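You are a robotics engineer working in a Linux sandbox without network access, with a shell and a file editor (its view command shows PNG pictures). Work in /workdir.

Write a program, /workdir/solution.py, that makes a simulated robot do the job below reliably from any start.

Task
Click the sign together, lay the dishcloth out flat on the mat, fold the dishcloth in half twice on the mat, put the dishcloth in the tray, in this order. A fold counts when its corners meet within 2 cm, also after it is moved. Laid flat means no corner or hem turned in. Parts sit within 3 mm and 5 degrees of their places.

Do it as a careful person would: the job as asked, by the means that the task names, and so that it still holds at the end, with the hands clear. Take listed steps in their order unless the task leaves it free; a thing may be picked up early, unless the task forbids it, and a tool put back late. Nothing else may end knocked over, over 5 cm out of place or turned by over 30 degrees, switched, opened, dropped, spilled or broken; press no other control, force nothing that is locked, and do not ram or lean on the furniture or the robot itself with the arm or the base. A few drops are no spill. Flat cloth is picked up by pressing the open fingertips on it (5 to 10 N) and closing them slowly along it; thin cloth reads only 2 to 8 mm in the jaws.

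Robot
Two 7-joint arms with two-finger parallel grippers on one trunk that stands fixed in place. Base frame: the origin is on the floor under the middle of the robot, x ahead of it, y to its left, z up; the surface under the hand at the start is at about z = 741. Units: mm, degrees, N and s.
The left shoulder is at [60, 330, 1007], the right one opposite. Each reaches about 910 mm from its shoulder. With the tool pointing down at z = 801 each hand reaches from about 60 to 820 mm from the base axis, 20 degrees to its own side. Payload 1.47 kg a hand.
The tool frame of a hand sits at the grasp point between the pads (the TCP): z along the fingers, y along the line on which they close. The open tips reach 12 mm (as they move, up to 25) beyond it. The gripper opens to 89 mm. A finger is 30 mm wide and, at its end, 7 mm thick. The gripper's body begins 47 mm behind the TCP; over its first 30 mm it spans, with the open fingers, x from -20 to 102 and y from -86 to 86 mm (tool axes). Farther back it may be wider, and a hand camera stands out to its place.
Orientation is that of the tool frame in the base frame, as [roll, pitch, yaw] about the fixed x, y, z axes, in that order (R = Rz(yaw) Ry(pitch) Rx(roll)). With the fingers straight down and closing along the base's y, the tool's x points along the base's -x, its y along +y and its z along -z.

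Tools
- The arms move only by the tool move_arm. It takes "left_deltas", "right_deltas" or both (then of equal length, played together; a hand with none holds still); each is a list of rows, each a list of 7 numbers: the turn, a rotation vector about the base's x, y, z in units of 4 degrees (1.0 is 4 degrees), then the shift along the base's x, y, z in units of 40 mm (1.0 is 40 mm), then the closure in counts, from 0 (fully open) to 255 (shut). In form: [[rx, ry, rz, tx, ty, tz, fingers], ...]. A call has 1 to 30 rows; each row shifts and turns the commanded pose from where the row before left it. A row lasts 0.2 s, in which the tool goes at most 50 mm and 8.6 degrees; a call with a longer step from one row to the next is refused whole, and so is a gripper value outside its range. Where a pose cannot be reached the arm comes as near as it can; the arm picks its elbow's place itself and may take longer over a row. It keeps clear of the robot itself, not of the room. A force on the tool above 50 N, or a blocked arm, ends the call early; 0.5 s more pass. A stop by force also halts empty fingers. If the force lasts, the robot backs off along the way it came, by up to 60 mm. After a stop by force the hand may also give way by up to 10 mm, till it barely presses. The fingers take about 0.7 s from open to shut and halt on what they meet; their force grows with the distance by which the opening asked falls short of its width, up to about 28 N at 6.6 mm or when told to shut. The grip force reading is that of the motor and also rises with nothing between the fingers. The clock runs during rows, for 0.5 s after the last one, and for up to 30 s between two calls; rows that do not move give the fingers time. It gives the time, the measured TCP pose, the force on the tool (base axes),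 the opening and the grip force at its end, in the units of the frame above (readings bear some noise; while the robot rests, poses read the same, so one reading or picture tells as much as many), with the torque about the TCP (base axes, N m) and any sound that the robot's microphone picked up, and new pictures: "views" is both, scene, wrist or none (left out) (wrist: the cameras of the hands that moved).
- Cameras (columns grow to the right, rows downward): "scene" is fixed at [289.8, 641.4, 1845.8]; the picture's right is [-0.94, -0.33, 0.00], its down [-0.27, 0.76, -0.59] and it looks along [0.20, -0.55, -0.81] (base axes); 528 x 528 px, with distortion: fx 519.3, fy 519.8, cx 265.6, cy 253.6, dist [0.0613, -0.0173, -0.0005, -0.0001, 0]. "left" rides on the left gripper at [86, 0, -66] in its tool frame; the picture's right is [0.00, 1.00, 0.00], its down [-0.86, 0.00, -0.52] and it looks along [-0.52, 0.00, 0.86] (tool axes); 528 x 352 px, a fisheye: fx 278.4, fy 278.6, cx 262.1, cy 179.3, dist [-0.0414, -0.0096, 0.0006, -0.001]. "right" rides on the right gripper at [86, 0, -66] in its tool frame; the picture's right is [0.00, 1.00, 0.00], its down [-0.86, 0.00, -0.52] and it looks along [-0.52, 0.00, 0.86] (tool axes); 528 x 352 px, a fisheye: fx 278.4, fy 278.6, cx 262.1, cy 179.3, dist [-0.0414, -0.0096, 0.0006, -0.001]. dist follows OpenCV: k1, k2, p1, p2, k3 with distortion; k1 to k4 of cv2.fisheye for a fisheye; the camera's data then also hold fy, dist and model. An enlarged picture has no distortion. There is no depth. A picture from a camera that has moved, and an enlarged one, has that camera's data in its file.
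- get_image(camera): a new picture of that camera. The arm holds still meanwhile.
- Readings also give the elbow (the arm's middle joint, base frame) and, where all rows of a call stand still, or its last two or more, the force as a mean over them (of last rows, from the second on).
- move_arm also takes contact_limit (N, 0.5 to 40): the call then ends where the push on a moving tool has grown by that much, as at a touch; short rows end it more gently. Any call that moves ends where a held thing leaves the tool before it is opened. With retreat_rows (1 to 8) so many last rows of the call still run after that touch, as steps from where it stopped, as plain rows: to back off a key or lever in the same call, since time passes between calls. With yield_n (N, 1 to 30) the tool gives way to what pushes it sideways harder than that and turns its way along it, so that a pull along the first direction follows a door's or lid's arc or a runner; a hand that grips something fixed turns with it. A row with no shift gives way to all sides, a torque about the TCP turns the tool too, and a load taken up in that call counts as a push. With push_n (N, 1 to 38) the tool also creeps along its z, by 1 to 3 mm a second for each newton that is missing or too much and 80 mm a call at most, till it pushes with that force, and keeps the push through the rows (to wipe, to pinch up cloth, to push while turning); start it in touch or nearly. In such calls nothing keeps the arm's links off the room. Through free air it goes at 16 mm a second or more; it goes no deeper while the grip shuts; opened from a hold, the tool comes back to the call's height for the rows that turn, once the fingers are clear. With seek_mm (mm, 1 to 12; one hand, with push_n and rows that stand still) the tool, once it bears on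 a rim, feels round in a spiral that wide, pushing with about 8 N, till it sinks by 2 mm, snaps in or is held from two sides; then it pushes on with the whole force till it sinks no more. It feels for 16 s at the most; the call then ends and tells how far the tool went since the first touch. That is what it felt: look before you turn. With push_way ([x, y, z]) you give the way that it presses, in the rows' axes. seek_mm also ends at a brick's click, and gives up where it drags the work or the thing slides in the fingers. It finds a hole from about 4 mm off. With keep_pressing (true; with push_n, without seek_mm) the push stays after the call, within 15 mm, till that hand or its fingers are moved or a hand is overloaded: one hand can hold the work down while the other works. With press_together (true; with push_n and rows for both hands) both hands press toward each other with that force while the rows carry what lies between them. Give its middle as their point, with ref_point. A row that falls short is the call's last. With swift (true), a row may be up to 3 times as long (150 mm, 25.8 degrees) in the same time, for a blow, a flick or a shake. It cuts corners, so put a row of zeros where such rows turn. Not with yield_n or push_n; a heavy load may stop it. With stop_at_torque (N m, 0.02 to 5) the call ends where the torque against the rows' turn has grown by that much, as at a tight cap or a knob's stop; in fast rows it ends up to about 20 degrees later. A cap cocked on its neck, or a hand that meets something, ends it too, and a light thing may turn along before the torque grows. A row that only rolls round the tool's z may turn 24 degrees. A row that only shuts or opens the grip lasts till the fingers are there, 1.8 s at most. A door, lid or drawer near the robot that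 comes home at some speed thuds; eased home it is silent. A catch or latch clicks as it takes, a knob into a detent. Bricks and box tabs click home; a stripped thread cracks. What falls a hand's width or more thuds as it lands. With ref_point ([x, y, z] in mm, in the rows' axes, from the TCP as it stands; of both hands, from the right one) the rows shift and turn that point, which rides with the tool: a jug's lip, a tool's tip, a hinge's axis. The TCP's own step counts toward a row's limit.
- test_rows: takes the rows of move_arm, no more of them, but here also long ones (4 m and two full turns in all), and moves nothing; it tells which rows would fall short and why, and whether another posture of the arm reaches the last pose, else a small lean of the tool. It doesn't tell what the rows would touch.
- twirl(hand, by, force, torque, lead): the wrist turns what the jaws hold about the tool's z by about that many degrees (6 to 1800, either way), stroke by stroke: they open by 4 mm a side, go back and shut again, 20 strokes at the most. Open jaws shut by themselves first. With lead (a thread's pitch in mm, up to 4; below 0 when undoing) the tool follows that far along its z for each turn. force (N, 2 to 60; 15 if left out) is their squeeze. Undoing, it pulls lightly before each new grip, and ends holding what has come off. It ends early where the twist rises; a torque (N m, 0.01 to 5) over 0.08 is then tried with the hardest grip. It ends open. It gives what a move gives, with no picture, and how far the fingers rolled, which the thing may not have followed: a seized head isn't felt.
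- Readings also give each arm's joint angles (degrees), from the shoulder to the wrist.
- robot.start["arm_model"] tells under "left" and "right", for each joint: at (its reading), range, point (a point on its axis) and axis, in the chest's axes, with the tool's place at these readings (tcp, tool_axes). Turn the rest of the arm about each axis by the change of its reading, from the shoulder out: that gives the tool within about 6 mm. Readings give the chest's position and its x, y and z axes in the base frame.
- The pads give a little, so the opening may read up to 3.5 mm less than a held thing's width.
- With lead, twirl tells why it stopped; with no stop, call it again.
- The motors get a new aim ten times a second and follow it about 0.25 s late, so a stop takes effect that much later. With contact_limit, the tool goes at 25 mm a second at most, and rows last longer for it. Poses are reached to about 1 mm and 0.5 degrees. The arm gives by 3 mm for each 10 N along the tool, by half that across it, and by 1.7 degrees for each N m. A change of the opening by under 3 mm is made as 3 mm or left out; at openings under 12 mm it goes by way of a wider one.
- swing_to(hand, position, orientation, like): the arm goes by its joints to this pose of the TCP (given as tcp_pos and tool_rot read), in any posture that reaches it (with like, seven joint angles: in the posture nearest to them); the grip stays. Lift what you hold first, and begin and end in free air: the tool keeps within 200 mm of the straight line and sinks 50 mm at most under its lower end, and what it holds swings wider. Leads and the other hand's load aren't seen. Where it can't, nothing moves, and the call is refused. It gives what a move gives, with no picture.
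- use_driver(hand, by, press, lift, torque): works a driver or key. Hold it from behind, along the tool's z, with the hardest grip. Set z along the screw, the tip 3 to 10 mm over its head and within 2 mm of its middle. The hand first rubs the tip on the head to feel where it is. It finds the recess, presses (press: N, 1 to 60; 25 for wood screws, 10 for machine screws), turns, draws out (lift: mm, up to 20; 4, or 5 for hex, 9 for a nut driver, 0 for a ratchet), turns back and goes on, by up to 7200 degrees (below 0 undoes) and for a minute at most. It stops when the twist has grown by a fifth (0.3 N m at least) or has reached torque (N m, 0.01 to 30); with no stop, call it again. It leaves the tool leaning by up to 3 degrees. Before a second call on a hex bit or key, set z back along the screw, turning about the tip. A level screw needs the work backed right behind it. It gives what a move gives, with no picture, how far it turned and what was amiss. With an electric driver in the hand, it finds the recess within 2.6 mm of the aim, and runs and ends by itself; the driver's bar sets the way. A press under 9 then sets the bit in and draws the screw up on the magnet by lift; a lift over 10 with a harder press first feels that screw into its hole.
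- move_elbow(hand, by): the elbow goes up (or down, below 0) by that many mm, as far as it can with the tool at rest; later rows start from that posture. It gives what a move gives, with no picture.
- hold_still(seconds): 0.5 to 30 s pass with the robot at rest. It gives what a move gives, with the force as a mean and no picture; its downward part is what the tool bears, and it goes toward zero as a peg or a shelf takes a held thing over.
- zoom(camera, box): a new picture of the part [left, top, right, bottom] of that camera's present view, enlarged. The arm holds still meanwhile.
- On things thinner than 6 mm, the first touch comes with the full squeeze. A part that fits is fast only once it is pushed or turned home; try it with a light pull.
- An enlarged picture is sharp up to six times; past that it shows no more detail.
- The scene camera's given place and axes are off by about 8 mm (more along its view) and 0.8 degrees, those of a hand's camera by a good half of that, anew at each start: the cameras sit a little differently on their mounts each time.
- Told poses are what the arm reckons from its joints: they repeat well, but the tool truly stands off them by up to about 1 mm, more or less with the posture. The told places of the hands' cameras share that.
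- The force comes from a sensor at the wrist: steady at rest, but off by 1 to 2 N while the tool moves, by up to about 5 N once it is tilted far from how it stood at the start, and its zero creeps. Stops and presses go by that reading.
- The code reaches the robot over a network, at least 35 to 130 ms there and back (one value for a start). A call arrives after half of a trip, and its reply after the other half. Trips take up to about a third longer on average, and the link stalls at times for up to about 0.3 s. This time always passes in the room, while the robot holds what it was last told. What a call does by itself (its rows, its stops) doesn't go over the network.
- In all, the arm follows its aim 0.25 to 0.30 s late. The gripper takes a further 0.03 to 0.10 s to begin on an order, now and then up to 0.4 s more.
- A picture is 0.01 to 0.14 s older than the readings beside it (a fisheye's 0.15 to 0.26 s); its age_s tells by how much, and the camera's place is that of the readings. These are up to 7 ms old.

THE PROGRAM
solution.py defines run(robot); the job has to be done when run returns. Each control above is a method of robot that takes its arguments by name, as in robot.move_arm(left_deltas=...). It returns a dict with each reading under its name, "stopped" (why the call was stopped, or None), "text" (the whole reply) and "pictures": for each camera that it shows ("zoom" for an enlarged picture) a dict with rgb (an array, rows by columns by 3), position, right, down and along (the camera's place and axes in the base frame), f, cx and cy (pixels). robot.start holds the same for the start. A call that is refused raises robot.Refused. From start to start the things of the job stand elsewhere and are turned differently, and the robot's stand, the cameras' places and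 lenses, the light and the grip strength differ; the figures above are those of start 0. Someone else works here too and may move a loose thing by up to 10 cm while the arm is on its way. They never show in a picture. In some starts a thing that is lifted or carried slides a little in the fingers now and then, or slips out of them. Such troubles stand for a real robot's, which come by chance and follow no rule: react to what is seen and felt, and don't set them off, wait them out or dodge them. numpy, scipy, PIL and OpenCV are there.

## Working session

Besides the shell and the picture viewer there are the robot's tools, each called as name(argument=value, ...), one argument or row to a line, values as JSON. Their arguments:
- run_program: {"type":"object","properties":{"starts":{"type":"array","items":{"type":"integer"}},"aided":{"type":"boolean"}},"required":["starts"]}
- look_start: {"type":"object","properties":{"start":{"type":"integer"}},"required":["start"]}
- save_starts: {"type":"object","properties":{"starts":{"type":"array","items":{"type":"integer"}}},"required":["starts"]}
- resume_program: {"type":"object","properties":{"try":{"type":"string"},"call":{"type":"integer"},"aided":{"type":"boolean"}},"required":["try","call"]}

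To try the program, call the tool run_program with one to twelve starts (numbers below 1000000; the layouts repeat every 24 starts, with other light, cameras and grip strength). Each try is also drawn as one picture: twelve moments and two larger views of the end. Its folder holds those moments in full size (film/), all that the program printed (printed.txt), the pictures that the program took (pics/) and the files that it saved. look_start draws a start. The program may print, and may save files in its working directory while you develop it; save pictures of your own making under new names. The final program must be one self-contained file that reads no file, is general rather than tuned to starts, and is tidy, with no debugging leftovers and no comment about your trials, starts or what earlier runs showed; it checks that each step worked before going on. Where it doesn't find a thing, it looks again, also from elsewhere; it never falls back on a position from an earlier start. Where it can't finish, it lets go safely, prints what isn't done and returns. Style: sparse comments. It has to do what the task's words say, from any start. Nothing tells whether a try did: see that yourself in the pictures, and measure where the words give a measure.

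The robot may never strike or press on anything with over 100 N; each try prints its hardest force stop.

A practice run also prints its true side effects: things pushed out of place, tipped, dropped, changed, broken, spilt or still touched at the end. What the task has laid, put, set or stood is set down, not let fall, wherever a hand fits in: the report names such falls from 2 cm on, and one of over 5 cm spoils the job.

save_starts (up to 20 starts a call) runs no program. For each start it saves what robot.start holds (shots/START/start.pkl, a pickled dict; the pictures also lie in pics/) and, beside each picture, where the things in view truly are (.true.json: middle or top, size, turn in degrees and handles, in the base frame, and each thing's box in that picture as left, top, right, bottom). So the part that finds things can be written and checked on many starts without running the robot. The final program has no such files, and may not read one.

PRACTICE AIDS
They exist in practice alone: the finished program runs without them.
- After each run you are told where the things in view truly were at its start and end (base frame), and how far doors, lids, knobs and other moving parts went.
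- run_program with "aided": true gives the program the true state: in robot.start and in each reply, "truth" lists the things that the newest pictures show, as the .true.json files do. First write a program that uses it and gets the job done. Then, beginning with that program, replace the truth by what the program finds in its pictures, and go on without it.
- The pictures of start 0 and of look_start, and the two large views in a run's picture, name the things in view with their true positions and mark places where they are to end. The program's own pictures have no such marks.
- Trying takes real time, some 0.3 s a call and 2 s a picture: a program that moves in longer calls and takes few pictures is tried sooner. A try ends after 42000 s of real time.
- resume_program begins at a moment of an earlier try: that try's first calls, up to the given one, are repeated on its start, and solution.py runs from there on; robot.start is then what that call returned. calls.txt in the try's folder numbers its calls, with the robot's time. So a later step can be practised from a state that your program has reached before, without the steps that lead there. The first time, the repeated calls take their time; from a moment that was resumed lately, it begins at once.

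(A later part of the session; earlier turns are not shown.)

```bash
cd /workdir; cat src/i_fold.py src/j_main.py src/dbg.py dev/e70.py dev/e69.py; cat fin.sh mk.sh
```

```text
# ---------------------------------------------------------------- folding

DOWN = [0, 0, -1]
END_BITE = 44


def ease(n):
    return (1 - cos(180 * ramp(n))) / 2


def strip_place(rig):
    """Place and direction for the first fold: in easy reach, pointing at the tray, and so far from it that a hand gets at its end."""
    first = rig.mat[0] + X * np.clip(CFG['px'] - rig.mat[0][0], -30, 30)
    yaw = np.clip(bearing(first - X * 22 - tray_goal(rig.tray, first)), 90 - CFG['al'], 90 + CFG['al'])
    places = first + np.outer(range(0, 91, 5), Y)
    shapes = rig.right.shape(places - heading(yaw) * 188 + Z * tip(52), np.tile(tool(yaw - 90), (len(places), 1, 1)), 52)
    return places[np.minimum(rig.clearance(shapes, floor=False), 12).argmax()], yaw


def tray_goal(tray, p):
    """The point on the tray's long axis, near its middle, that is best reached from p."""
    return tray.centre + tray.R[:, 0] * np.clip((p - tray.centre) @ tray.R[:, 0], -CFG['gx'], CFG['gx'])


def fold_track(p, R, middle, goal, way, twist, hang=151):
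    """Lifts the cloth till it hangs and lays it down, dragging the hem at first so that it trails."""
    lay = polyline([(-hang - 30, hang), (-hang - 15, hang - 20), (60 - hang, hang - 50), (-3, 11), (-2, 10)], 16)
    top = goal - way * (hang + 30)
    centres = ([(middle + Z * hang * t, 0) for t in (0, *ramp(12))]
               + [(middle + (top - middle) * t + Z * hang, t) for t in (*ease(14), 1, 1, 1)]
               + [(goal + way * d + Z * z, 1) for d, z in (*lay, (0, 7))])
    return [(centre + turn(Z, twist * t) @ (p - middle), turn(Z, twist * t) @ R) for centre, t in centres]


def bear_on(hands, push):
    """Presses the open fingertips down and rolls each tool till both its fingers bear alike."""
    idle = [(hand.force, hand.torque) for hand in hands]
    tools = [hand.aim_R for hand in hands]
    for rows in (8, 5, 5, 5, 5):
        together(hands, [[(None, R, None)] * rows for R in tools], push_n=push, push_way=DOWN)
        axes, levers = [np.cross(R[:, 1], Z) for R in tools], []
        for hand, (force, torque), axis in zip(hands, idle, axes):
            load = hand.force - force
            levers.append((1000 * (hand.torque - torque) @ axis - tip(hand.opening) * load @ hand.R[:, 1]) / max(load[2], 3))
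        dbg2('level', np.round(levers))  #dbg
        if np.abs(levers).max() < 4:
            break
        tools = [turn(axis, np.clip(lever, -35, 35) * push / 260) @ R for axis, lever, R in zip(axes, levers, tools)]


def pinch(hands, opening):
    together(hands, [[(None, None, None)] * 3] * len(hands))
    bear_on(hands, 8)
    closing = [(None, None, opening * (1 - t)) for t in ramp(10)] + [(None, None, 0)] * 2
    together(hands, [closing] * len(hands), push_n=8, push_way=DOWN)
    dbg2('pinch', [float(hand.width) for hand in hands])  #dbg
    if min(hand.width for hand in hands) < 1.2:
        together(hands, [[(hand.aim_p + Z * 6, None, w) for w in (20, 40, 50, 50)] for hand in hands])
        rise(hands)
        raise Failed("the cloth was not pinched")


def fold_lengthwise(rig, cloth, place, yaw):
    """Pinches both ends of the middle line, lifts the cloth till it hangs double and lays it down toward the robot."""
    ends = (cloth.corners[1] + cloth.corners[2]) / 2, (cloth.corners[0] + cloth.corners[3]) / 2
    middle, along = (ends[0] + ends[1]) / 2, unit(ends[0] - ends[1])
    way, choices = heading(yaw + 90), []
    for hand, end in zip(rig.hands, ends):
        p = end - along * hand.sign * 22 + Z * tip(50)
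        tracks = [fold_track(p, tool(bearing(along) + spin), middle, place + way * 70, way, yaw - bearing(along)) for spin in (0, 180)]
        choices.append(stances(hand, tracks, 50, marks=12))
    pair = best_pair(*choices)
    hands = approach(pair, 50)
    pinch(hands, 50)
    together(hands, [[(p, R, None) for p, R in stance.track[1:]] for stance in pair])
    dbg2('held', [float(h.width) for h in hands])  #dbg
    together(hands, [[(hand.aim_p + way * w / 2, None, w) for w in (10, 20, 30, 40, 50, 50)] for hand in hands])
    rise(hands)


def scoop(stance, outward, bite, thickness):
    """Takes all layers at an edge: one finger holds them down while the other, bearing on the mat, sweeps them up."""
    hand, opening, R, axis = stance.hand, bite + 8, stance.track[0][1], np.cross(outward, Z)
    roll, push = np.degrees(thickness / (opening + 7)), 11
    approach([stance], opening)
    hand.play(hand.line(R=turn(axis, -roll) @ R) + [(None, None, None)] * 3)
    force, torque = hand.force, hand.torque
    for _ in range(5):
        together([hand], [[(None, turn(axis, -roll) @ R, None)] * 6], push_n=push)
        load = hand.force - force
        miss = 0.08 * (opening + 7) - (1000 * (hand.torque - torque) @ axis - tip(opening) * load @ outward) / max(load[2], 3)
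        dbg2('miss %.1f roll %.2f' % (miss, roll), hand.p, load)  #dbg
        if abs(miss) < 4:
            break
        roll += np.clip(miss, -20, 20) * push / 220
    start = hand.aim_p
    sweep = [(start - outward * opening / 2 * t, turn(axis, -roll - 2.2 * t) @ R, opening * (1 - t)) for t in ramp(10)]
    if CFG['film'] and thickness>3:  #dbg
        snap=lambda: hand.eye.zoom(hand.p+hand.R[:,2]*15,75); snap()  #dbg
        for part in (sweep[:3],sweep[3:6]): together([hand],[part+[(None,None,None)]],push_n=push); snap()  #dbg
        sweep=[sweep[8][:2]+(0,),sweep[9]]  #dbg
    together([hand], [sweep + [(None, None, 0)] * 6], push_n=push)
    if CFG['film'] and thickness>3: snap()  #dbg
    low = hand.aim_p
    w = float(hand.width)  #dbg
    together([hand], [hand.line(low + Z * 30 - outward * 3, R, step=8) + [(None, None, None)] * 2])
    dbg('scoop', w, float(hand.width))  #dbg
    if CFG['film'] and thickness>3: snap()  #dbg
    if hand.width < 0.78 * thickness:
        together([hand], [hand.line(low + Z * 10, step=8) + [(low + Z * 10 + outward * w / 2, None, w) for w in range(14, 85, 14)]])
        rise([hand])
        raise Failed("not all layers of the cloth were taken")


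def flip_track(p, R, along, goal, pull):
    """Draws the scooped end back and carries it over; there one finger stays put while the end unrolls, then brushes over it."""
    lifted = p + along * (END_BITE / 2 + 7) + Z * 30
    begin = lifted - along * (pull + min(21, 3 * pull))
    end = goal - along * (END_BITE + CFG['d1']) + Z * (16 + tip(0))
    drag = [lifted + (begin - lifted) * t for t in ease(8)]
    arc = [begin + (end - begin) * s + Z * 120 * sin(180 * t) for s, t in zip(ease(28), ramp(28))]
    release = [end + along * w / 2 for w in (12, 20, 30, 40, 50, 60, 70, 70)]
    brush = [end + along * (35 + d) - Z * z for d, z in polyline([(0, 0), (10, 16 - CFG['zb']), (42, 16 - CFG['zb']), (54, 0)], 9)]
    return [(q, R) for q in (p, *drag, *arc, *release, *brush)]


def far_end(hand, place):
    """The strip's left end, which the camera of the lifting hand sees near the given place."""
    stub = Cloth(bare_chart(hand.rig, [hand.eye.wide()], place[1] - 110), (110, 141))
    dbg('far', hand.side, round(float(stub.match), 2), stub.yaw, fmt(stub.end(1) - place))  #dbg
    return stub.end(1) if stub.match > 0.6 and norm(stub.end(1) - place) < 30 else place


def fold_across(rig, strip):
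    """Scoops up the right end, draws the strip onto the mat and turns that end over onto the other; returns where the cloth then lies."""
    along, across, end = strip.R[:, 0], strip.R[:, 1], strip.end(1)
    p = strip.end(-1) + along * (END_BITE / 2 - 4) + Z * (tip(END_BITE + 8) + 2)
    pull = np.clip((end - rig.mat[0]) @ along - 205, 0, 70)
    end = end - along * pull
    tracks = [flip_track(p, tool(bearing(along) + spin), along, end, pull) for spin in (90, -90)]
    stance = easiest([stance for hand in rig.hands for stance in stances(hand, tracks, END_BITE + 8, marks=16)])
    hand = stance.hand
    scoop(stance, -along, END_BITE, 2.2)
    together([hand], [[(p, R, None) for p, R in stance.track[1:23]]])
    QUIETLY(laid, rig, 'top %.0f' % pull, np.cross(Z, along), along)  #dbg
    shift = along * ((far_end(hand, end) - end) @ along) + across * (0.14 * pull - CFG['sh'])
    openings = [None] * 14 + [12, 20, 30, 40, 50, 60] + [70] * 20
    rows = [(p + shift * min(1, i / 8), R, w) for i, ((p, R), w) in enumerate(zip(stance.track[23:], openings))]
    for phase in (rows[:14], rows[14:22], rows[22:]):
        together([hand], [phase])
        QUIETLY(laid, rig, {id(rows[0]): 'down', id(rows[14]): 'open'}.get(id(phase[0]), 'brushed'), np.cross(Z, along), along)  #dbg
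    rise([hand])
    return end + shift - along * 100


# ---------------------------------------------------------------- putting the cloth away

def see_tray(rig):
    """Places the tray afresh and returns a chart of it."""
    rig.left.park()
    tray = rig.tray
    views = [view for d in (-70, 70) for view in look_down(rig.right, at(tray.centre, TABLE) + tray.R[:, 0] * d)]
    views = views or look_down(rig.right, at(tray.centre, TABLE) + (-60, 90, 0))
    if not views:
        raise Failed("no camera can be brought over the tray")
    find_tray(rig, Chart(views))
    return Chart(views, rig.tray.centre - (210, 130, 0), rig.tray.centre + (210, 130, 0))


def ways_over(tray, p, outward):
    """Tracks that draw the cloth by its spine over the tray's rim and lay it on the floor behind."""
    across = tray.R[:, 1]
    goal = tray_goal(tray, p)
    ahead, length = unit(at(goal - p, 0)), norm(at(goal - p, 0))
    rim = length - 137 / abs(ahead @ across)
    way = polyline([(0, 30), (max(5, rim - 130), 35), (max(10, rim - 50), CFG['H']), (rim + 110, CFG['H']), (length + CFG['dx'], 24)], CFG['v'])
    for spin, lean in itertools.product((90, -90), (36, 28, 20, 12)):
        R, axis, twist = tool(bearing(outward) + spin), np.cross(Z, ahead), wrap(bearing(ahead) - bearing(outward))
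        track = []
        for i, (s, z) in enumerate(way):
            t = min(1, (i + 1) * CFG['v'] / 120)
            now = turn(axis, lean * t) @ turn(Z, twist * t) @ R
            track.append((at(p, MAT) + ahead * s + Z * z - now[:, 2] * tip(0), now))
        parted = track[-1][0] + turn(axis, lean) @ -ahead * 14
        leaving = [(parted + ahead * 35 * t + Z * 60 * t * t, now) for t in ramp(8)]
        yield [(p, R), *track, *leaving], (45 - lean) / 3


def put_away(rig, quarter, bite):
    """Scoops up the spine, which lies toward the tray, and draws the cloth in."""
    hand, outward = rig.right, -quarter.R[:, 0]
    p = quarter.point((quarter.edge(0, -1, CFG['so'], 25), CFG['so'])) - outward * (bite / 2 - 4) + Z * (tip(bite + 8) + 2)
    tracks, drawbacks = zip(*ways_over(rig.tray, p - outward * (bite / 2 + 7) + Z * 30, outward))
    stance = easiest(stances(hand, [[(p, track[0][1]), *track] for track in tracks], 34, np.array(drawbacks), 24))
    dbg2('way', stance.cost.round(1), stance.track[-1][1][:, 2], 'heading %.0f' % bearing(stance.track[-9][0] - p))  #dbg
    scoop(stance, outward, bite, 3.4)
    rows = [(p, R, None) for p, R in stance.track[2:]]
    laid(rig, 's', np.cross(outward, Z), -outward)  #dbg
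    together([hand], [rows[:-8]])
    QUIETLY(laid, rig, 'c', np.cross(outward, Z), -outward)  #dbg
    up = hand.aim_R[:, 1] * np.sign(hand.aim_R[2, 1])
    together([hand], [[(hand.aim_p + up * (w - 6) / 2, None, w) for w in (14, 22, 34, 34)] + rows[-8:]])
    rise([hand])
    hand.move(at(rig.tray.centre, 960), tool(bearing(hand.aim_R[:, 0])))


# ---------------------------------------------------------------- the job

def persist(rig, step, *arguments):
    """Runs a step, which begins by looking, until it has worked."""
    for attempt in range(3):
        try:
            return step(rig, attempt, *arguments)
        except Failed as why:
            print(f"Trying again: {why}.")
            back_off(rig)
    raise Hopeless("it failed three times")


def first_fold(rig, attempt):
    cloth = lay_out(rig, rig.mat[0] + Y * (0 if attempt else 350))
    rig.left_to_do.pop("laying the cloth out", None)
    with contextlib.suppress(Failed):
        see_tray(rig)
    place, yaw = strip_place(rig)
    dbg('place', fmt(place - rig.mat[0]), round(yaw)); ORDER[:] = [ORDER[i] for i in (1, 2, 3, 0)]  #dbg
    fold_lengthwise(rig, cloth, place, yaw)
    return place


def second_fold(rig, attempt, place):
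    strip = see_cloth(rig, place, HALF)
    report(rig, strip, 'strip')  #dbg
    if not strip.is_neat(0.88 - 0.03 * attempt):
        raise Failed("the first fold is not neat")
    return fold_across(rig, strip)


def into_tray(rig, attempt, place):
    see_tray(rig)
    quarter = see_cloth(rig, place, QUARTER)
    report(rig, quarter, 'quarter'); rig.right.eye.zoom(quarter.p, 260)  #dbg
    if not quarter.is_neat(0.88 - 0.03 * attempt):
        raise Failed("the second fold is not neat")
    rig.left_to_do.pop("folding the cloth", None)
    put_away(rig, quarter, CFG['bite'] + 3 * attempt)


def check_tray(rig, attempt):
    laid = Cloth(see_tray(rig), QUARTER)
    report(rig, laid, 'tray'); rig.right.eye.zoom(laid.p, 300)  #dbg
    if laid.match < 0.7:
        raise Hopeless("the cloth does not lie folded in the tray")


def withdraw(rig):
    """Sets down whatever is still held and takes the hands away."""
    for hand in rig.hands:
        with contextlib.suppress(Failed):
            if hand.held:
                put_aside(hand)
    for hand in rig.hands * 2:
        with contextlib.suppress(Failed):
            back_off(rig)
            hand.park()


def do_sign(rig):
    build_sign(rig)
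    rig.left_to_do.pop("clicking the sign together")


def do_cloth(rig):
    place = persist(rig, first_fold)
    place = persist(rig, second_fold, place)
    persist(rig, into_tray, place)
    persist(rig, check_tray)
    rig.left_to_do.pop("putting the cloth in the tray")


def run(robot):
    rig = Rig(robot)
    rig.left_to_do = dict.fromkeys(("clicking the sign together", "laying the cloth out", "folding the cloth", "putting the cloth in the tray"))
    try:
        survey(rig)
        do_sign(rig)
        keep(rig); sign_report(rig)  #dbg
        do_cloth(rig)
    except (Failed, Hopeless) as why:
        print(f"Stopped: {why}.")
    withdraw(rig)
    print(f"Not done: {'; '.join(rig.left_to_do)}." if rig.left_to_do else "Done.")

# ======== development only
import pickle, time
np.set_printoptions(precision=2, suppress=True, linewidth=200)
LOG = []; CAP=1300; VERBOSE=False
_call = Rig.call
def _logged(self, control, **a):
    if len(LOG)>CAP: raise Hopeless("call cap")
    r = _call(self, control, **a); LOG.append(r); return r
Rig.call = _logged
def show(h, tag=''):
    r = h.rig.reading; s = h.side
    extra = ' / '.join(l for l in r['text'].split('\n') if l and not l.startswith(('left_', 'right_', 'chest', 'time', 'left joints', 'right joints')))
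    print(tag, '#%d' % len(LOG), 't', r['time'], s[0], r[s + '_tcp_pos'], r[s + '_tool_rot'], 'F', r[s + '_ft_force'], 'T', r[s + '_wrist_torque'], 'w', r[s + '_gripper_width'], 'q', np.round(r[s + '_joint angles']).astype(int).tolist(), extra)
def truth(rig, name, say=True):
    for r in LOG[::-1] + [rig.robot.start]:
        t = [t for t in r.get('truth') or [] if t['name'] == name]
        if t:
            if say: print('  T', name, [(k.get('centre', k.get('top')), k.get('yaw'), k.get('tilt'), k.get('foot_top_z')) for k in t])
            return t
def dzoom(h, P, size):
    p, R = h.p, h.R
    Q = np.array([[0, 1, 0], [-.8567, 0, -.5158], [-.5158, 0, .8567]]) @ (R.T @ (P - p) - [86, 0, -66])
    r = np.hypot(Q[0], Q[1]) + 1e-9; th = np.arctan2(r, Q[2]); d = th * (1 - .0414 * th ** 2)
    u = 278 * d * Q[:2] / r + [264, 176]; hw = min(174, size / 2 / norm(Q) * 278); u = np.clip(u, hw, [528 - hw, 352 - hw])
    return h.rig.call('zoom', camera=h.side, box=[int(u[0] - hw), int(u[1] - hw), int(u[0] + hw), int(u[1] + hw)])['pictures']['zoom']
def dlook(P, yaw, elev, dist):
    R = tool(yaw, 90 - elev + 31)
    return np.array(P) - R @ [-.5158, 0, .8567] * dist - R @ [86, 0, -66], R
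def nextcfg():
    import fcntl; lock=open('/workdir/dev/lock','w'); fcntl.flock(lock,fcntl.LOCK_EX)
    L = open('/workdir/dev/cfgs.txt').read().strip().split('\n'); open('/workdir/dev/cfgs.txt', 'w').write('\n'.join(L[1:]) + '\n'); print('CFG', L[0]); return eval('dict(%s)' % L[0])
def true_part(t):
    cls={'sign foot':Foot,'sign post':Post,'card frame':Frame,'offer card':Card,'header clip':Clip}[t['name']]
    R=turn(Z,t['yaw'])
    if cls is Post and t['tilt']>45: R=R@turn(Y,90)
    if cls is Card: R=R@turn(X,-t['tilt'])
    q=cls(np.zeros(3),R); q.place(np.array(t['centre'],float)-R[:,2]*q.height/2,R)
    if cls in (Foot,Frame) and q.p[2]<745: q.place(at(q.p,TABLE),R)
    return q
def true_scene(rig,T):
    M=np.array(T['mat'][0]['top']); F=at(M+[225,100,0],740)
    rig.parts=[Foot(F,turn(Z,-90))]+[true_part(t) for n in ('sign post','card frame','offer card','header clip') for t in T[n]]
    c=T['offer card'][0]; rig.fixtures['block']=[Box(at(np.array(c['centre'])-heading(c['yaw']+90)*1.5,TABLE+10),turn(Z,c['yaw']),(76,28,20))]
    t=T['show tray'][0]; rig.tray=Box(at(t['top'],772),turn(Z,t['yaw']+90),(412,280,64)); rig.fixtures['tray']=walls(rig.tray)
    t=T['leaflet'][0] if 'leaflet' in T else dict(centre=F+[185,30,0],yaw=-90)
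    c=np.array(t['centre'],float); R=turn(Z,t['yaw'])
    rig.fixtures['leaflet']=[Box(at(c,873)+R@[0,s*46,0],R@turn(X,s*19),(420,10,282)) for s in (1,-1)]
    return M
_measure=measure; SHOTS=[]; KEEP=False; KEEP_HUNT=True; MUTE=None
def measure(rig,part,views,*a,**k):
    p0,R0=part.centre,part.R; before=part.pose; s=_measure(rig,part,views,*a,**k)
    if KEEP: pickle.dump(dict(name=part.name,before=before,after=part.pose,held=bool(part.holder),a=a,k=k,screens=[(b.centre,b.R,b.half*2) for b in screens(rig,part)],views=[({**v.picture,'rgb':cv2.imencode('.png',v.picture['rgb'])[1]},v.p,v.R,v.width,v.mount) for v in views]),open('m%03d.pkl'%len(SHOTS),'wb'))
    if MUTE is not None: MUTE.append(s)
    else: (dbg if s<.62 or norm(part.centre-p0)>3.5 else dbg2)('  meas m%d'%len(SHOTS),part.name,'sup %.2f'%s,part.centre.round(1),'d',(part.centre-p0).round(1),turn_between(R0,part.R).round(1))
    for v in views:
        im=(255*(v.rgb/255)**.7).astype(np.uint8); pts=np.vstack([outline(v,placed(m.look()[0],*m.pose),screens(rig,m),2)[0] for m in rig.parts if m.stands_on(part)])
        for u in v.project(pts): cv2.circle(im,tuple((u*8).round().astype(int).tolist()),11,(0,255,0),-1,shift=3)
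        cv2.putText(im,'%d %s %.2f'%(len(LOG),part.name,s),(5,30),0,1,(255,0,255),2); cv2.imwrite('m%03d.jpg'%len(SHOTS),im[...,::-1]); SHOTS.append(0)
    return s
def all_truth(rig):
    T={}
    for r in [rig.robot.start]+LOG:
        for t in r.get('truth') or []: T.setdefault(t['name'],{})[tuple(np.round(np.array(t.get('centre',t.get('top')))/30)) if 'post' in t['name'] else 0]=t
    return {k:list(v.values()) for k,v in T.items()}

def dbg2(*a): print('#%d'%len(LOG),*a,file=open('log.txt','a'))
def dbg(*a): dbg2(*a); QUIET or print('#%d'%len(LOG),*a)
QUIET=True
def _failed(self,*a):
    import traceback; dbg2('FAILED',*a,'<',' '.join(f.name for f in traceback.extract_stack()[-2:-7:-1])); Exception.__init__(self,*a)
Failed.__init__=_failed
_rec=recognise
def recognise(rig,part,eye):
    global MUTE
    MUTE=[]; ok=_rec(rig,part,eye); (dbg2 if ok else dbg)(' rec m%d'%len(SHOTS),part.name,ok,np.round(MUTE,2),part.centre.round()); MUTE=None
    return ok
def corners_true(rig,fresh=False):
    if fresh: rig.call('get_image',camera='scene')
    t=truth(rig,'dishcloth',False)
    return np.array(t[0]['own_corners'])[ORDER or [0,1,2,3]] if t else np.zeros((4,3))
def spread(C): return max(norm(a-c) for a in C for c in C)
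def fmt(a): return str(np.round(a).astype(int).tolist()).replace(' ','')
ORDER=[]
def report(rig,cloth,tag):
    C=corners_true(rig,True); M=rig.mat[0]; head='%s m%.2f a%.2f yaw %.0f'%(tag,cloth.match,cloth.area/cloth.size.prod(),cloth.yaw)
    if not C.any(): return dbg(head)
    dbg2(tag,fmt(C-M))
    if tag in ('open','cover'):
        C0=np.array(truth(rig,'dishcloth',False)[0]['own_corners']); ORDER[:]=[int(((C0-C0.mean(0))@d).argmax()) for d in ((-1,-1,0),(-1,1,0),(1,1,0),(1,-1,0))]
        err=max(min(norm(c[:2]-k[:2]) for k in cloth.corners) for c in C)
        return dbg(head,'at',fmt((cloth.p-M)[:2]),'warp %.0f err %.0f'%(cloth.warp,err))
    v=cloth.R[:,0]*np.sign(cloth.R[1,0]); u=np.cross(v,Z)*CFG['way']
    if tag=='strip': return dbg(head,'B-T left,right',fmt((C[0]-C[1])@np.array([u,v]).T),fmt((C[3]-C[2])@np.array([u,v]).T))
    dbg(head,fmt((C[[0,2,3]]-C[1])@np.array([u,v,Z]).T),'SPREAD %.0f'%spread(C))
def hung(rig,tag,u):
    C=corners_true(rig,True); w=[float(h.width) for h in rig.hands if h.opening==0]
    if not C.any(): return dbg(tag,w)
    if spread(C)>200: return dbg(tag,fmt((C[0]-C[1])@np.array([u,-Z]).T),fmt((C[3]-C[2])@np.array([u,-Z]).T),w)
    u=u*np.sign((truth(rig,'dishcloth',False)[0]['centre']-C.mean(0))@u); dbg(tag,fmt((C[[0,2,3]]-C[1])@np.array([u,-Z]).T),'S%.0f'%spread(C),w)
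def recall(robot):
    p=[t for t in robot.start['truth'] if t['name']=='dishcloth'][0]['centre']
    for n in range(24):
        for f in __import__('glob').glob('/workdir/shots/%d/pics/*.true.json'%n):
            j=__import__('json').load(open(f)); j=j if isinstance(j,list) else next(v for v in j.values() if isinstance(v,list))
            if any(t['name']=='dishcloth' and norm(np.subtract(t['centre'],p))<2.5 for t in j):
                rig=restore(robot,sorted(__import__('glob').glob('/workdir/states/%d.pkl'%(72+n)))[0]); fake_sign(rig); rig.layout=72+n; return rig
def keep(rig,name='state.pkl'):
    pickle.dump(dict(tray=(rig.tray.centre,rig.tray.R,rig.tray.half*2),mat=rig.mat,low=rig.low,high=rig.high,fixtures={k:[(b.centre,b.R,b.half*2) for b in v] for k,v in rig.fixtures.items()},parts=[(q.name,q.pose) for q in rig.parts],mounts=[h.eye.mount for h in rig.hands]),open(name,'wb'))
def restore(robot,path):
    st=pickle.load(open(path,'rb')); rig=Rig(robot); rig.mat,rig.low,rig.high=st['mat'],st['low'],st['high']
    rig.fixtures={k:[Box(*b) for b in v] for k,v in st['fixtures'].items()}
    if len(rig.fixtures['tray'])==1: rig.tray=rig.fixtures['tray'][0]; rig.fixtures['tray']=walls(rig.tray)
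    else: rig.tray=Box(*st['tray'])
    rig.parts=[{'foot':Foot,'post':Post,'frame':Frame,'card':Card,'clip':Clip}[n](*pose) for n,pose in st['parts']]
    for h,m in zip(rig.hands,st['mounts']): h.eye.mount,h.eye.calibrated=m,True
    return rig
def fake_sign(rig):
    f=rig.all(Foot)[0]; rig.fixtures['sign']=[Box(f.p+Z*85,f.R,(96,22,170))]
CFG=dict(film=0,bite=25,sh=3.5,zb=7,d1=17,pull=0,way=-1,H=85,dx=62,gx=65,px=530,al=12,v=12,so=10)
def peek(rig,tag,zoom=None):
    C=corners_true(rig,True); dbg(tag,fmt(C-rig.mat[0]),'spread %.0f'%spread(C) if spread(C)<100 else '')
    return C
def shot(rig,tag):
    if not CFG['pics']: return
    peek(rig,tag); pic=LOG[-1]['pictures']['scene']; v=View(pic,Z,np.eye(3),0); u=v.project(at(rig.mat[0],800)); u=np.clip(u,110,418)
    rig.call('zoom',camera='scene',box=[int(k) for k in (*(u-110),*(u+110))])
def trace(rig,tag,way,second):
    if second or not CFG['trace']: return
    C=corners_true(rig,True); a,b=rig.left.p,rig.right.p; u=unit(at(a-b,0)); d=(C-(a+b)/2)@u
    dbg2(tag,'hem %.1f'%d.mean(),fmt(d)); CFG.setdefault('hems',[]).append(round(d.mean(),1))
def scene_box(rig,P,hw):
    pic=[r for r in LOG if 'scene' in (r.get('pictures') or {})][-1]['pictures']['scene']; u=np.clip(View(pic,Z,np.eye(3),0).project(P),hw,528-hw)
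    return [int(k) for k in (*(u-hw),*(u+hw))]
def laid(rig,tag,u,v):
    C=corners_true(rig,True)
    if not C.any(): return dbg(tag)
    dbg(tag,fmt((C[[0,2,3]]-C[1])@np.array([u,v,Z]).T),'y%.0f'%(C[1]-rig.mat[0])[1])
def QUIETLY(f,*a):
    global QUIET
    q,QUIET=QUIET,True; f(*a); QUIET=q
def sign_report(rig):
    T=rig.call('get_image',camera='scene').get('truth') or []
    f=[t for t in T if t['name']=='sign foot']
    if f: dbg('SIGN',*[t['name'].split()[-1]+fmt(np.subtract(t['centre'],at(f[0]['centre'],0))) for t in T if t['name'] in ('sign post','card frame','offer card','header clip')])

def run(robot):
    global QUIET; c=CFG; QUIET=True
    rig=recall(robot); keep(rig); rig.left_to_do=collections.defaultdict(int,{"putting the cloth in the tray":0})
    line=[l for l in open('/workdir/dev/cfgs.txt') if l.startswith(('%d '%rig.layout,'* '))][0].split(' ',1)[1].strip(); dbg2('CFG',line)
    c.update(eval('dict(%s)'%line))
    try: do_cloth(rig)
    except (Failed,Hopeless) as why: print('FAILED',why); peek(rig,'end')
#!/bin/bash
# final build: src without dbg lines, CFG inlined
cd /workdir; python3 - <<'P'
import glob,re
s=''.join(open(f).read() for f in sorted(glob.glob('src/[a-z]_*.py')))
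s=''.join(l for l in s.splitlines(True) if not l.rstrip().endswith('#dbg'))
CFG=eval(re.search(r"CFG=(dict\(.*\))",open('src/dbg.py').read())[1])
s=re.sub(r"CFG\['(\w+)'\]",lambda m:repr(CFG[m[1]]),s)
open('solution.py','w').write(s)
P
python3 -m pyflakes solution.py 2>/dev/null; grep -nE "dbg|CFG|report\(" solution.py
#!/bin/bash
cd /workdir; cat src/[a-z]_*.py src/dbg.py dev/$1.py > solution.py
```

```bash
cd /workdir; cat tmp/coll.py; ls runs | tail -30; for r in 147; do for d in runs/${r}_*; do echo == $d; grep -E "^#[0-9]+ (open m|strip m|quarter m|tray m|top|down|open \[\[|brushed|scoop|s \[|c \[|far|square|slide)" $d/log.txt | grep -v "^#[0-9]* open \[\[.*\],\[.*\],\[.*\],\[.*\]\]$" | cut -c1-150; done; done
```

```text
import sys,glob,re,numpy as np
def load(pat):
    for d in sorted(glob.glob('/workdir/runs/%s_start*'%pat)):
        try: L=[l.split(' ',1)[1].strip() for l in open(d+'/log.txt')]
        except OSError: continue
        o=dict(run=d.split('/')[-1].replace('_start',':'),cfg={},sc=[])
        for l in L:
            w=l.split()
            if not w: continue
            if w[0]=='CFG': o['cfg']=eval('dict(%s)'%l[4:])
            if w[0]=='scoop': o['sc'].append((float(w[1]),float(w[2])))
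            if w[0]=='top': o['pull']=w[1]
            if w[0] in('s','a','b','c','open','down','brushed','again') and len(w)==3 and w[2][0]=='y': o[w[0]]=np.array(eval(w[1])); o[w[0]+'y']=int(w[2][1:])
            if w[0] in('quarter','tray') and 'SPREAD' in l: o[w[0]]=np.array(eval(w[-3])); o[w[0]+'S']=int(w[-1]); o[w[0]+'yaw']=int(w[4]); o[w[0]+'m']=w[1]
            if w[0]=='quarter' and len(w)==2: o['qy']=eval(w[1])[1][1]
            if w[0]=='strip' and 'B-T' in l: o['strip']=w[-2]+w[-1]
        yield o
f=lambda a:str(np.array(a).tolist()).replace(' ','')
if __name__=='__main__':
  for o in load(sys.argv[1]):
    g=lambda k:f(o[k][2]) if k in o else '-'
    print(o['run'],','.join('%s%s'%kv for kv in o['cfg'].items()),o.get('strip',''),'p'+o.get('pull','-'),'sc',' '.join('%.0f/%.0f'%s for s in o['sc']),'B',g('brushed'),'| Q',f(o['quarter']) if 'quarter' in o else '-',o.get('quarterS'),'dy',o.get('qy',0)-o.get('openy',0),'|',g('s'),g('b'),'| T',f(o['tray']) if 'tray' in o else '-',o.get('trayS'),o.get('traym',''))
145_start80
145_start82
145_start83
145_start86
145_start90
145_start94
146_start73
146_start75
146_start76
146_start77
146_start78
146_start79
146_start80
146_start82
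146_start83
146_start86
146_start90
146_start94
147_start144
147_start145
147_start146
147_start147
147_start148
147_start149
147_start150
147_start152
147_start153
147_start154
147_start155
147_start156
== runs/147_start144
#440 open m0.66 a0.67 yaw -20 at [-118,348] warp 3 err 147
#440 slide [(11.1, '[166,-54,28]'), (12.0, '[5,-105,24]')]
#461 open m0.77 a0.89 yaw 79 at [-8,22] warp 43 err 33
#461 square (1, 0) [[3,-56],[7,2],[3,39],[-71,-47]]
#483 open m0.91 a0.96 yaw 92 at [12,8] warp 4 err 6
#517 strip m0.92 a0.99 yaw 103 B-T left,right [-1,-2] [5,-7]
#524 scoop 8.8 7.2
#526 top 0 [[-1,-2,-1],[14,-214,138],[16,-207,128]] y207
#528 far right 0.94 100.5 [-4,-6,0]
#530 down [[-1,-2,-1],[5,-67,19],[11,-65,9]] y203
#532 open [[-2,-1,-1],[8,3,2],[12,-8,18]] y203
#534 brushed [[-1,-2,-1],[7,2,1],[12,0,11]] y214
#549 quarter m0.96 a1.03 yaw 107 [[-1,-2,-1],[7,2,1],[13,0,13]] SPREAD 20
#557 scoop 4.3 4.3
#558 s [[-1,-2,-1],[6,1,2],[10,-3,13]] y216
#561 c [[1,-1,-3],[4,-3,-2],[4,-54,3]] y-319
#570 tray m0.89 a0.94 yaw 107 [[0,0,-4],[3,-2,-2],[2,-3,0]] SPREAD 5
== runs/147_start145
#435 open m0.67 a0.69 yaw -0 at [-98,342] warp 5 err 95
#435 slide [(6.1, '[165,-10,24]'), (7.5, '[-55,-105,24]')]
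#456 open m0.91 a0.95 yaw 86 at [-4,6] warp 5 err 3
#456 square (1, 0) [[5,-21],[3,0],[-4,5],[-10,-20]]
#478 open m0.93 a0.97 yaw 90 at [4,4] warp 4 err 3
#509 strip m0.92 a0.98 yaw 92 B-T left,right [2,-6] [4,-6]
#519 scoop 8.8 6.4
#521 top 16 [[2,-5,-1],[8,-222,138],[7,-210,127]] y198
#523 far left 0.92 92.5 [-9,-8,0]
#525 down [[1,-5,-1],[4,-66,21],[7,-63,10]] y196
#527 open [[1,-6,-1],[6,-2,2],[9,-16,19]] y197
#529 brushed [[2,-5,-1],[6,-2,2],[9,-7,14]] y218
#549 quarter m0.95 a1.00 yaw 94 [[2,-5,-1],[6,-2,2],[9,-9,17]] SPREAD 21
#557 scoop 6.9 3.6
#558 s [[1,-5,-1],[6,-2,2],[5,-14,17]] y226
#561 c [[-1,-1,-5],[5,-3,-2],[-5,-11,-3]] y-279
#573 tray m0.92 a0.98 yaw 96 [[-1,-1,-5],[5,-2,-2],[-5,-12,-3]] SPREAD 14
== runs/147_start146
== runs/147_start147
#460 open m0.63 a0.65 yaw 4 at [-118,358] warp 4 err 125
#460 slide [(3.1, '[160,-60,24]'), (9.0, '[-35,-105,24]')]
#482 open m0.82 a0.91 yaw 86 at [-8,26] warp 26 err 8
#482 square (1, 0) [[7,-33],[6,-7],[-7,5],[-47,-22]]
#504 open m0.92 a0.96 yaw 91 at [6,24] warp 3 err 6
#544 strip m0.91 a0.97 yaw 94 B-T left,right [0,-2] [4,-5]
#553 scoop 7.6 6.3
#555 top 28 [[0,-2,-2],[8,-225,140],[10,-222,130]] y197
#557 far right 0.87 92.5 [-7,-12,0]
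#559 down [[-1,-2,-2],[1,-71,12],[5,-71,5]] y195
#561 open [[0,-2,-2],[6,0,1],[10,-7,15]] y195
#563 brushed [[0,-2,-2],[5,1,1],[9,12,2]] y197
#587 quarter m0.95 a1.00 yaw 98 [[0,-2,-2],[5,1,1],[11,8,8]] SPREAD 18
#595 scoop 7.3 5.9
#596 s [[0,-2,-2],[2,-3,1],[6,1,7]] y204
#599 c [[-2,-2,-5],[-8,-11,-14],[-7,-9,-7]] y-273
#613 tray m0.87 a0.93 yaw 94 [[-2,-2,-5],[-8,-11,-14],[-8,-9,-7]] SPREAD 19
== runs/147_start148
#426 open m0.85 a0.87 yaw -18 at [-38,418] warp 6 err 57
#426 slide [(6.2, '[165,-10,24]'), (7.6, '[-55,-105,24]')]
#447 open m0.70 a0.83 yaw 88 at [-24,10] warp 23 err 38
#447 square (1, 0) [[1,-35],[6,-44],[-1,-1],[-14,-25]]
#469 open m0.80 a0.90 yaw 84 at [22,18] warp 7 err 77
#469 square (2, 3) [[-3,0],[11,42],[-21,41],[-24,-3]]
#491 open m0.85 a0.92 yaw 94 at [-10,8] warp 11 err 20
#491 square (1, 0) [[-11,5],[-9,-22],[6,-2],[3,2]]
#513 open m0.84 a0.92 yaw 90 at [-2,6] warp 12 err 17
#513 square (2, 3) [[0,-1],[0,-3],[-1,19],[-2,-2]]
#535 open m0.85 a0.92 yaw 93 at [-10,10] warp 10 err 19
#535 square (1, 0) [[-9,0],[-9,-20],[2,-1],[0,0]]
#557 open m0.85 a0.92 yaw 90 at [0,6] warp 12 err 19
#587 strip m0.97 a1.05 yaw 88 B-T left,right [38,7] [0,7]
#594 scoop 8.8 4.0
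#596 top 2 [[37,9,0],[28,-218,153],[26,-196,141]] y186
#598 far right 0.93 83.0 [0,-8,0]
#600 down [[38,9,0],[31,-74,25],[37,-45,7]] y186
#602 open [[38,9,0],[29,26,0],[26,-17,4]] y186
#604 brushed [[38,9,0],[29,26,0],[26,7,3]] y186
#621 quarter m0.99 a1.12 yaw 96 [[37,14,0],[25,29,0],[28,12,3]] SPREAD 39
#629 scoop 5.9 4.0
#630 s [[37,14,0],[24,30,0],[27,12,3]] y184
#633 c [[33,21,1],[15,26,13],[21,5,5]] y-352
#642 tray m0.96 a1.08 yaw 80 [[37,11,1],[22,21,13],[20,-1,5]] SPREAD 39
== runs/147_start149
#387 open m0.61 a0.63 yaw 13 at [-126,354] warp 4 err 146
#387 slide [(3.2, '[160,-60,24]'), (9.4, '[-55,-105,24]')]
#408 open m0.92 a0.96 yaw 86 at [-6,8] warp 3 err 4
#408 square (1, 0) [[6,-21],[4,-1],[-8,2],[-13,-23]]
#429 open m0.94 a0.98 yaw 90 at [4,6] warp 2 err 4
#462 strip m0.93 a1.00 yaw 103 B-T left,right [-1,-2] [4,-4]
#472 scoop 8.1 5.2
#474 top 0 [[-2,-1,-1],[21,-218,143],[24,-205,129]] y201
#476 far right 0.94 97.0 [0,-5,0]
#478 down [[-1,-2,-1],[6,-75,13],[26,-74,6]] y203
#480 open [[-1,-2,-1],[11,10,10],[8,-43,25]] y203
#482 brushed [[-1,-2,-1],[10,11,0],[15,6,15]] y225
#501 quarter m0.97 a1.02 yaw 102 [[-2,-2,-1],[10,11,0],[15,8,10]] SPREAD 22
#509 scoop 3.6 3.6
#510 s [[-2,-3,-1],[9,10,0],[14,8,7]] y223
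#513 c [[-4,-4,-6],[8,2,2],[8,0,3]] y-323
#525 tray m0.88 a0.96 yaw 102 [[-3,-4,-6],[9,2,2],[9,0,3]] SPREAD 16
== runs/147_start150
#403 open m0.68 a0.69 yaw -9 at [-104,320] warp 4 err 114
#403 slide [(0.1, '[160,-105,24]'), (18.0, '[-35,-114,28]')]
#425 open m0.88 a0.94 yaw 86 at [-4,8] warp 15 err 3
#425 square (1, 0) [[7,-26],[3,5],[-1,7],[-31,-26]]
#445 open m0.93 a0.97 yaw 91 at [8,6] warp 4 err 5
#479 strip m0.93 a0.99 yaw 92 B-T left,right [-2,-5] [2,-7]
#490 scoop 6.8 6.4
#492 top 2 [[-1,-5,-1],[6,-220,133],[7,-219,126]] y202
#494 far left 0.93 92.5 [-5,-7,0]
#496 down [[-1,-4,-1],[-1,-74,17],[1,-72,7]] y200
#498 open [[-2,-4,-1],[1,-4,2],[4,-9,14]] y200
#500 brushed [[-1,-4,-1],[2,-4,2],[5,-7,11]] y226
#520 quarter m0.96 a1.00 yaw 95 [[-1,-4,-1],[2,-4,2],[6,-7,12]] SPREAD 15
#528 scoop 7.2 4.0
#529 s [[-1,-4,-1],[2,-5,2],[5,-9,12]] y232
#532 c [[-2,-2,-6],[-5,-7,-10],[-7,-8,-8]] y-333
#544 tray m0.92 a0.99 yaw 95 [[-2,-2,-6],[-5,-7,-10],[-7,-8,-9]] SPREAD 14
== runs/147_start152
#400 open m0.64 a0.66 yaw -20 at [-118,310] warp 6 err 148
#400 slide [(8.6, '[166,-99,28]'), (13.6, '[5,-105,24]')]
#421 open m0.84 a0.91 yaw 77 at [0,22] warp 10 err 47
#421 slide [(0.1, '[160,-105,24]'), (2.0, '[-135,-105,24]')]
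#440 open m0.80 a0.89 yaw 88 at [2,10] warp 20 err 57
#440 square (2, 3) [[-3,-4],[27,8],[-7,32],[-12,-8]]
#459 open m0.90 a0.94 yaw 91 at [0,8] warp 14 err 3
#459 square (1, 0) [[-6,1],[-1,-26],[1,-2],[2,3]]
#478 open m0.93 a0.97 yaw 88 at [6,6] warp 3 err 5
#508 strip m0.93 a0.99 yaw 94 B-T left,right [-2,-5] [2,-6]
#516 scoop 7.8 5.9
#518 top 0 [[-2,-5,-1],[9,-223,135],[7,-219,129]] y201
#520 far right 0.94 94.5 [-4,-5,0]
#522 down [[-3,-5,-1],[4,-78,14],[7,-78,10]] y200
#524 open [[-3,-5,-1],[3,-6,2],[6,-15,17]] y200
#526 brushed [[-3,-5,-1],[2,-5,2],[7,8,8]] y202
#545 quarter m0.97 a1.02 yaw 98 [[-2,-5,-1],[3,-6,2],[10,3,11]] SPREAD 19
#553 scoop 8.5 6.7
#554 s [[-2,-5,-1],[1,-9,2],[6,-3,11]] y211
#557 c [[-3,-3,-6],[-7,-16,-17],[-7,-14,-6]] y-306
#569 tray m0.92 a0.98 yaw 92 [[-3,-3,-6],[-8,-15,-17],[-8,-13,-6]] SPREAD 24
== runs/147_start153
== runs/147_start154
#391 open m0.85 a0.87 yaw 6 at [-30,360] warp 6 err 22
#391 slide [(0.2, '[160,-105,24]'), (3.5, '[-115,-105,24]')]
#411 open m0.94 a0.97 yaw 89 at [-2,4] warp 4 err 3
#445 strip m0.95 a1.00 yaw 94 B-T left,right [0,-5] [3,-7]
#454 scoop 8.0 6.0
#456 top 0 [[0,-5,-1],[12,-226,133],[9,-222,128]] y204
#458 far right 0.95 93.0 [-7,-5,0]
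#460 down [[-1,-4,-2],[4,-76,13],[4,-76,9]] y201
#462 open [[-1,-5,-2],[3,-4,2],[5,-13,15]] y202
#464 brushed [[-1,-5,-1],[2,-3,2],[5,8,6]] y203
#483 quarter m0.96 a1.01 yaw 96 [[0,-5,-2],[1,-4,1],[7,6,9]] SPREAD 17
#491 scoop 5.2 5.2
#492 s [[-1,-4,-2],[1,-5,1],[4,0,9]] y209
#495 c [[-3,-2,-4],[-5,-9,-11],[-6,-5,-6]] y-308
#507 tray m0.92 a0.98 yaw 95 [[-3,-2,-4],[-5,-8,-11],[-6,-5,-7]] SPREAD 15
== runs/147_start155
#343 open m0.83 a0.84 yaw -14 at [-42,408] warp 5 err 56
#343 slide [(0.1, '[160,-105,24]'), (18.6, '[-55,-114,28]')]
#365 open m0.93 a0.96 yaw 90 at [0,2] warp 4 err 3
#399 strip m0.92 a0.98 yaw 98 B-T left,right [0,0] [6,-6]
#411 scoop 8.4 7.2
#413 top 0 [[0,0,-2],[11,-210,136],[17,-200,121]] y197
#415 far left 0.89 97.0 [-4,-11,0]
#417 down [[0,-1,-2],[8,-67,26],[13,-64,8]] y196
#419 open [[0,0,-2],[5,2,3],[18,-55,28]] y195
#421 brushed [[0,-1,-1],[5,1,2],[22,-35,34]] y237
#440 quarter m0.92 a0.98 yaw 100 [[0,-1,-1],[5,1,2],[11,-14,21]] SPREAD 28
#448 scoop 8.0 6.4
#449 s [[0,0,-2],[2,-2,1],[8,-16,21]] y243
#452 c [[-2,0,-3],[-6,-9,-10],[-5,-10,-9]] y-300
#464 tray m0.90 a0.96 yaw 98 [[-1,0,-3],[-6,-9,-10],[-5,-10,-9]] SPREAD 15
== runs/147_start156
```

```bash
cd /workdir; cat ov.sh pk.sh; ls runs/147_start145/pics | tail -12; grep -n "zoom" runs/147_start145/calls.txt | tail -3 | cut -c1-200
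```

```text
#!/bin/bash
# ov.sh cols W run:idx ...
cd /workdir; rm -f tmp/a.png; python3 - "$@" <<'Q'
import sys,cv2,numpy as np
exec(open('tmp/lib.py').read().split('def save')[1].split('def closeups')[0].join(['def save','']))
save('a.png',[cv2.imread('runs/%s/m%03d.jpg'%(a.split(':')[0],int(a.split(':')[1])))[...,::-1] for a in sys.argv[3:]],int(sys.argv[1]),int(sys.argv[2]))
Q
#!/bin/bash
# pk.sh cols glob... : last matching picture(s) of each run
cd /workdir; rm -f tmp/a.png; python3 - "$@" <<'P'
import sys,glob,cv2,numpy as np
exec(open('tmp/lib.py').read().split('def save')[1].split('def closeups')[0].join(['def save','']))
cols,W,sl,pat=int(sys.argv[1]),int(sys.argv[2]),sys.argv[3],sys.argv[4]; ims=[]
for d in sys.argv[5:]:
    for f in eval('sorted(glob.glob(d+"/pics/"+pat))[%s]'%sl):
        im=np.uint8(255*(cv2.imread(f)[...,::-1]/255)**.8).copy(); cv2.putText(im,d.split('start')[-1]+' '+f.split('/')[-1][:-4],(5,22),0,.7,(255,0,255),2); ims.append(im)
save('a.png',ims,cols,W)
P
608_scene.json
608_scene.png
611_scene.json
611_scene.png
619_right.json
619_right.png
622_right.json
622_right.png
623_scene.json
623_scene.png
624_zoom.json
624_zoom.png
425:425 634.5 s zoom
550:550 861.8 s zoom
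574:574 903.7 s zoom
```

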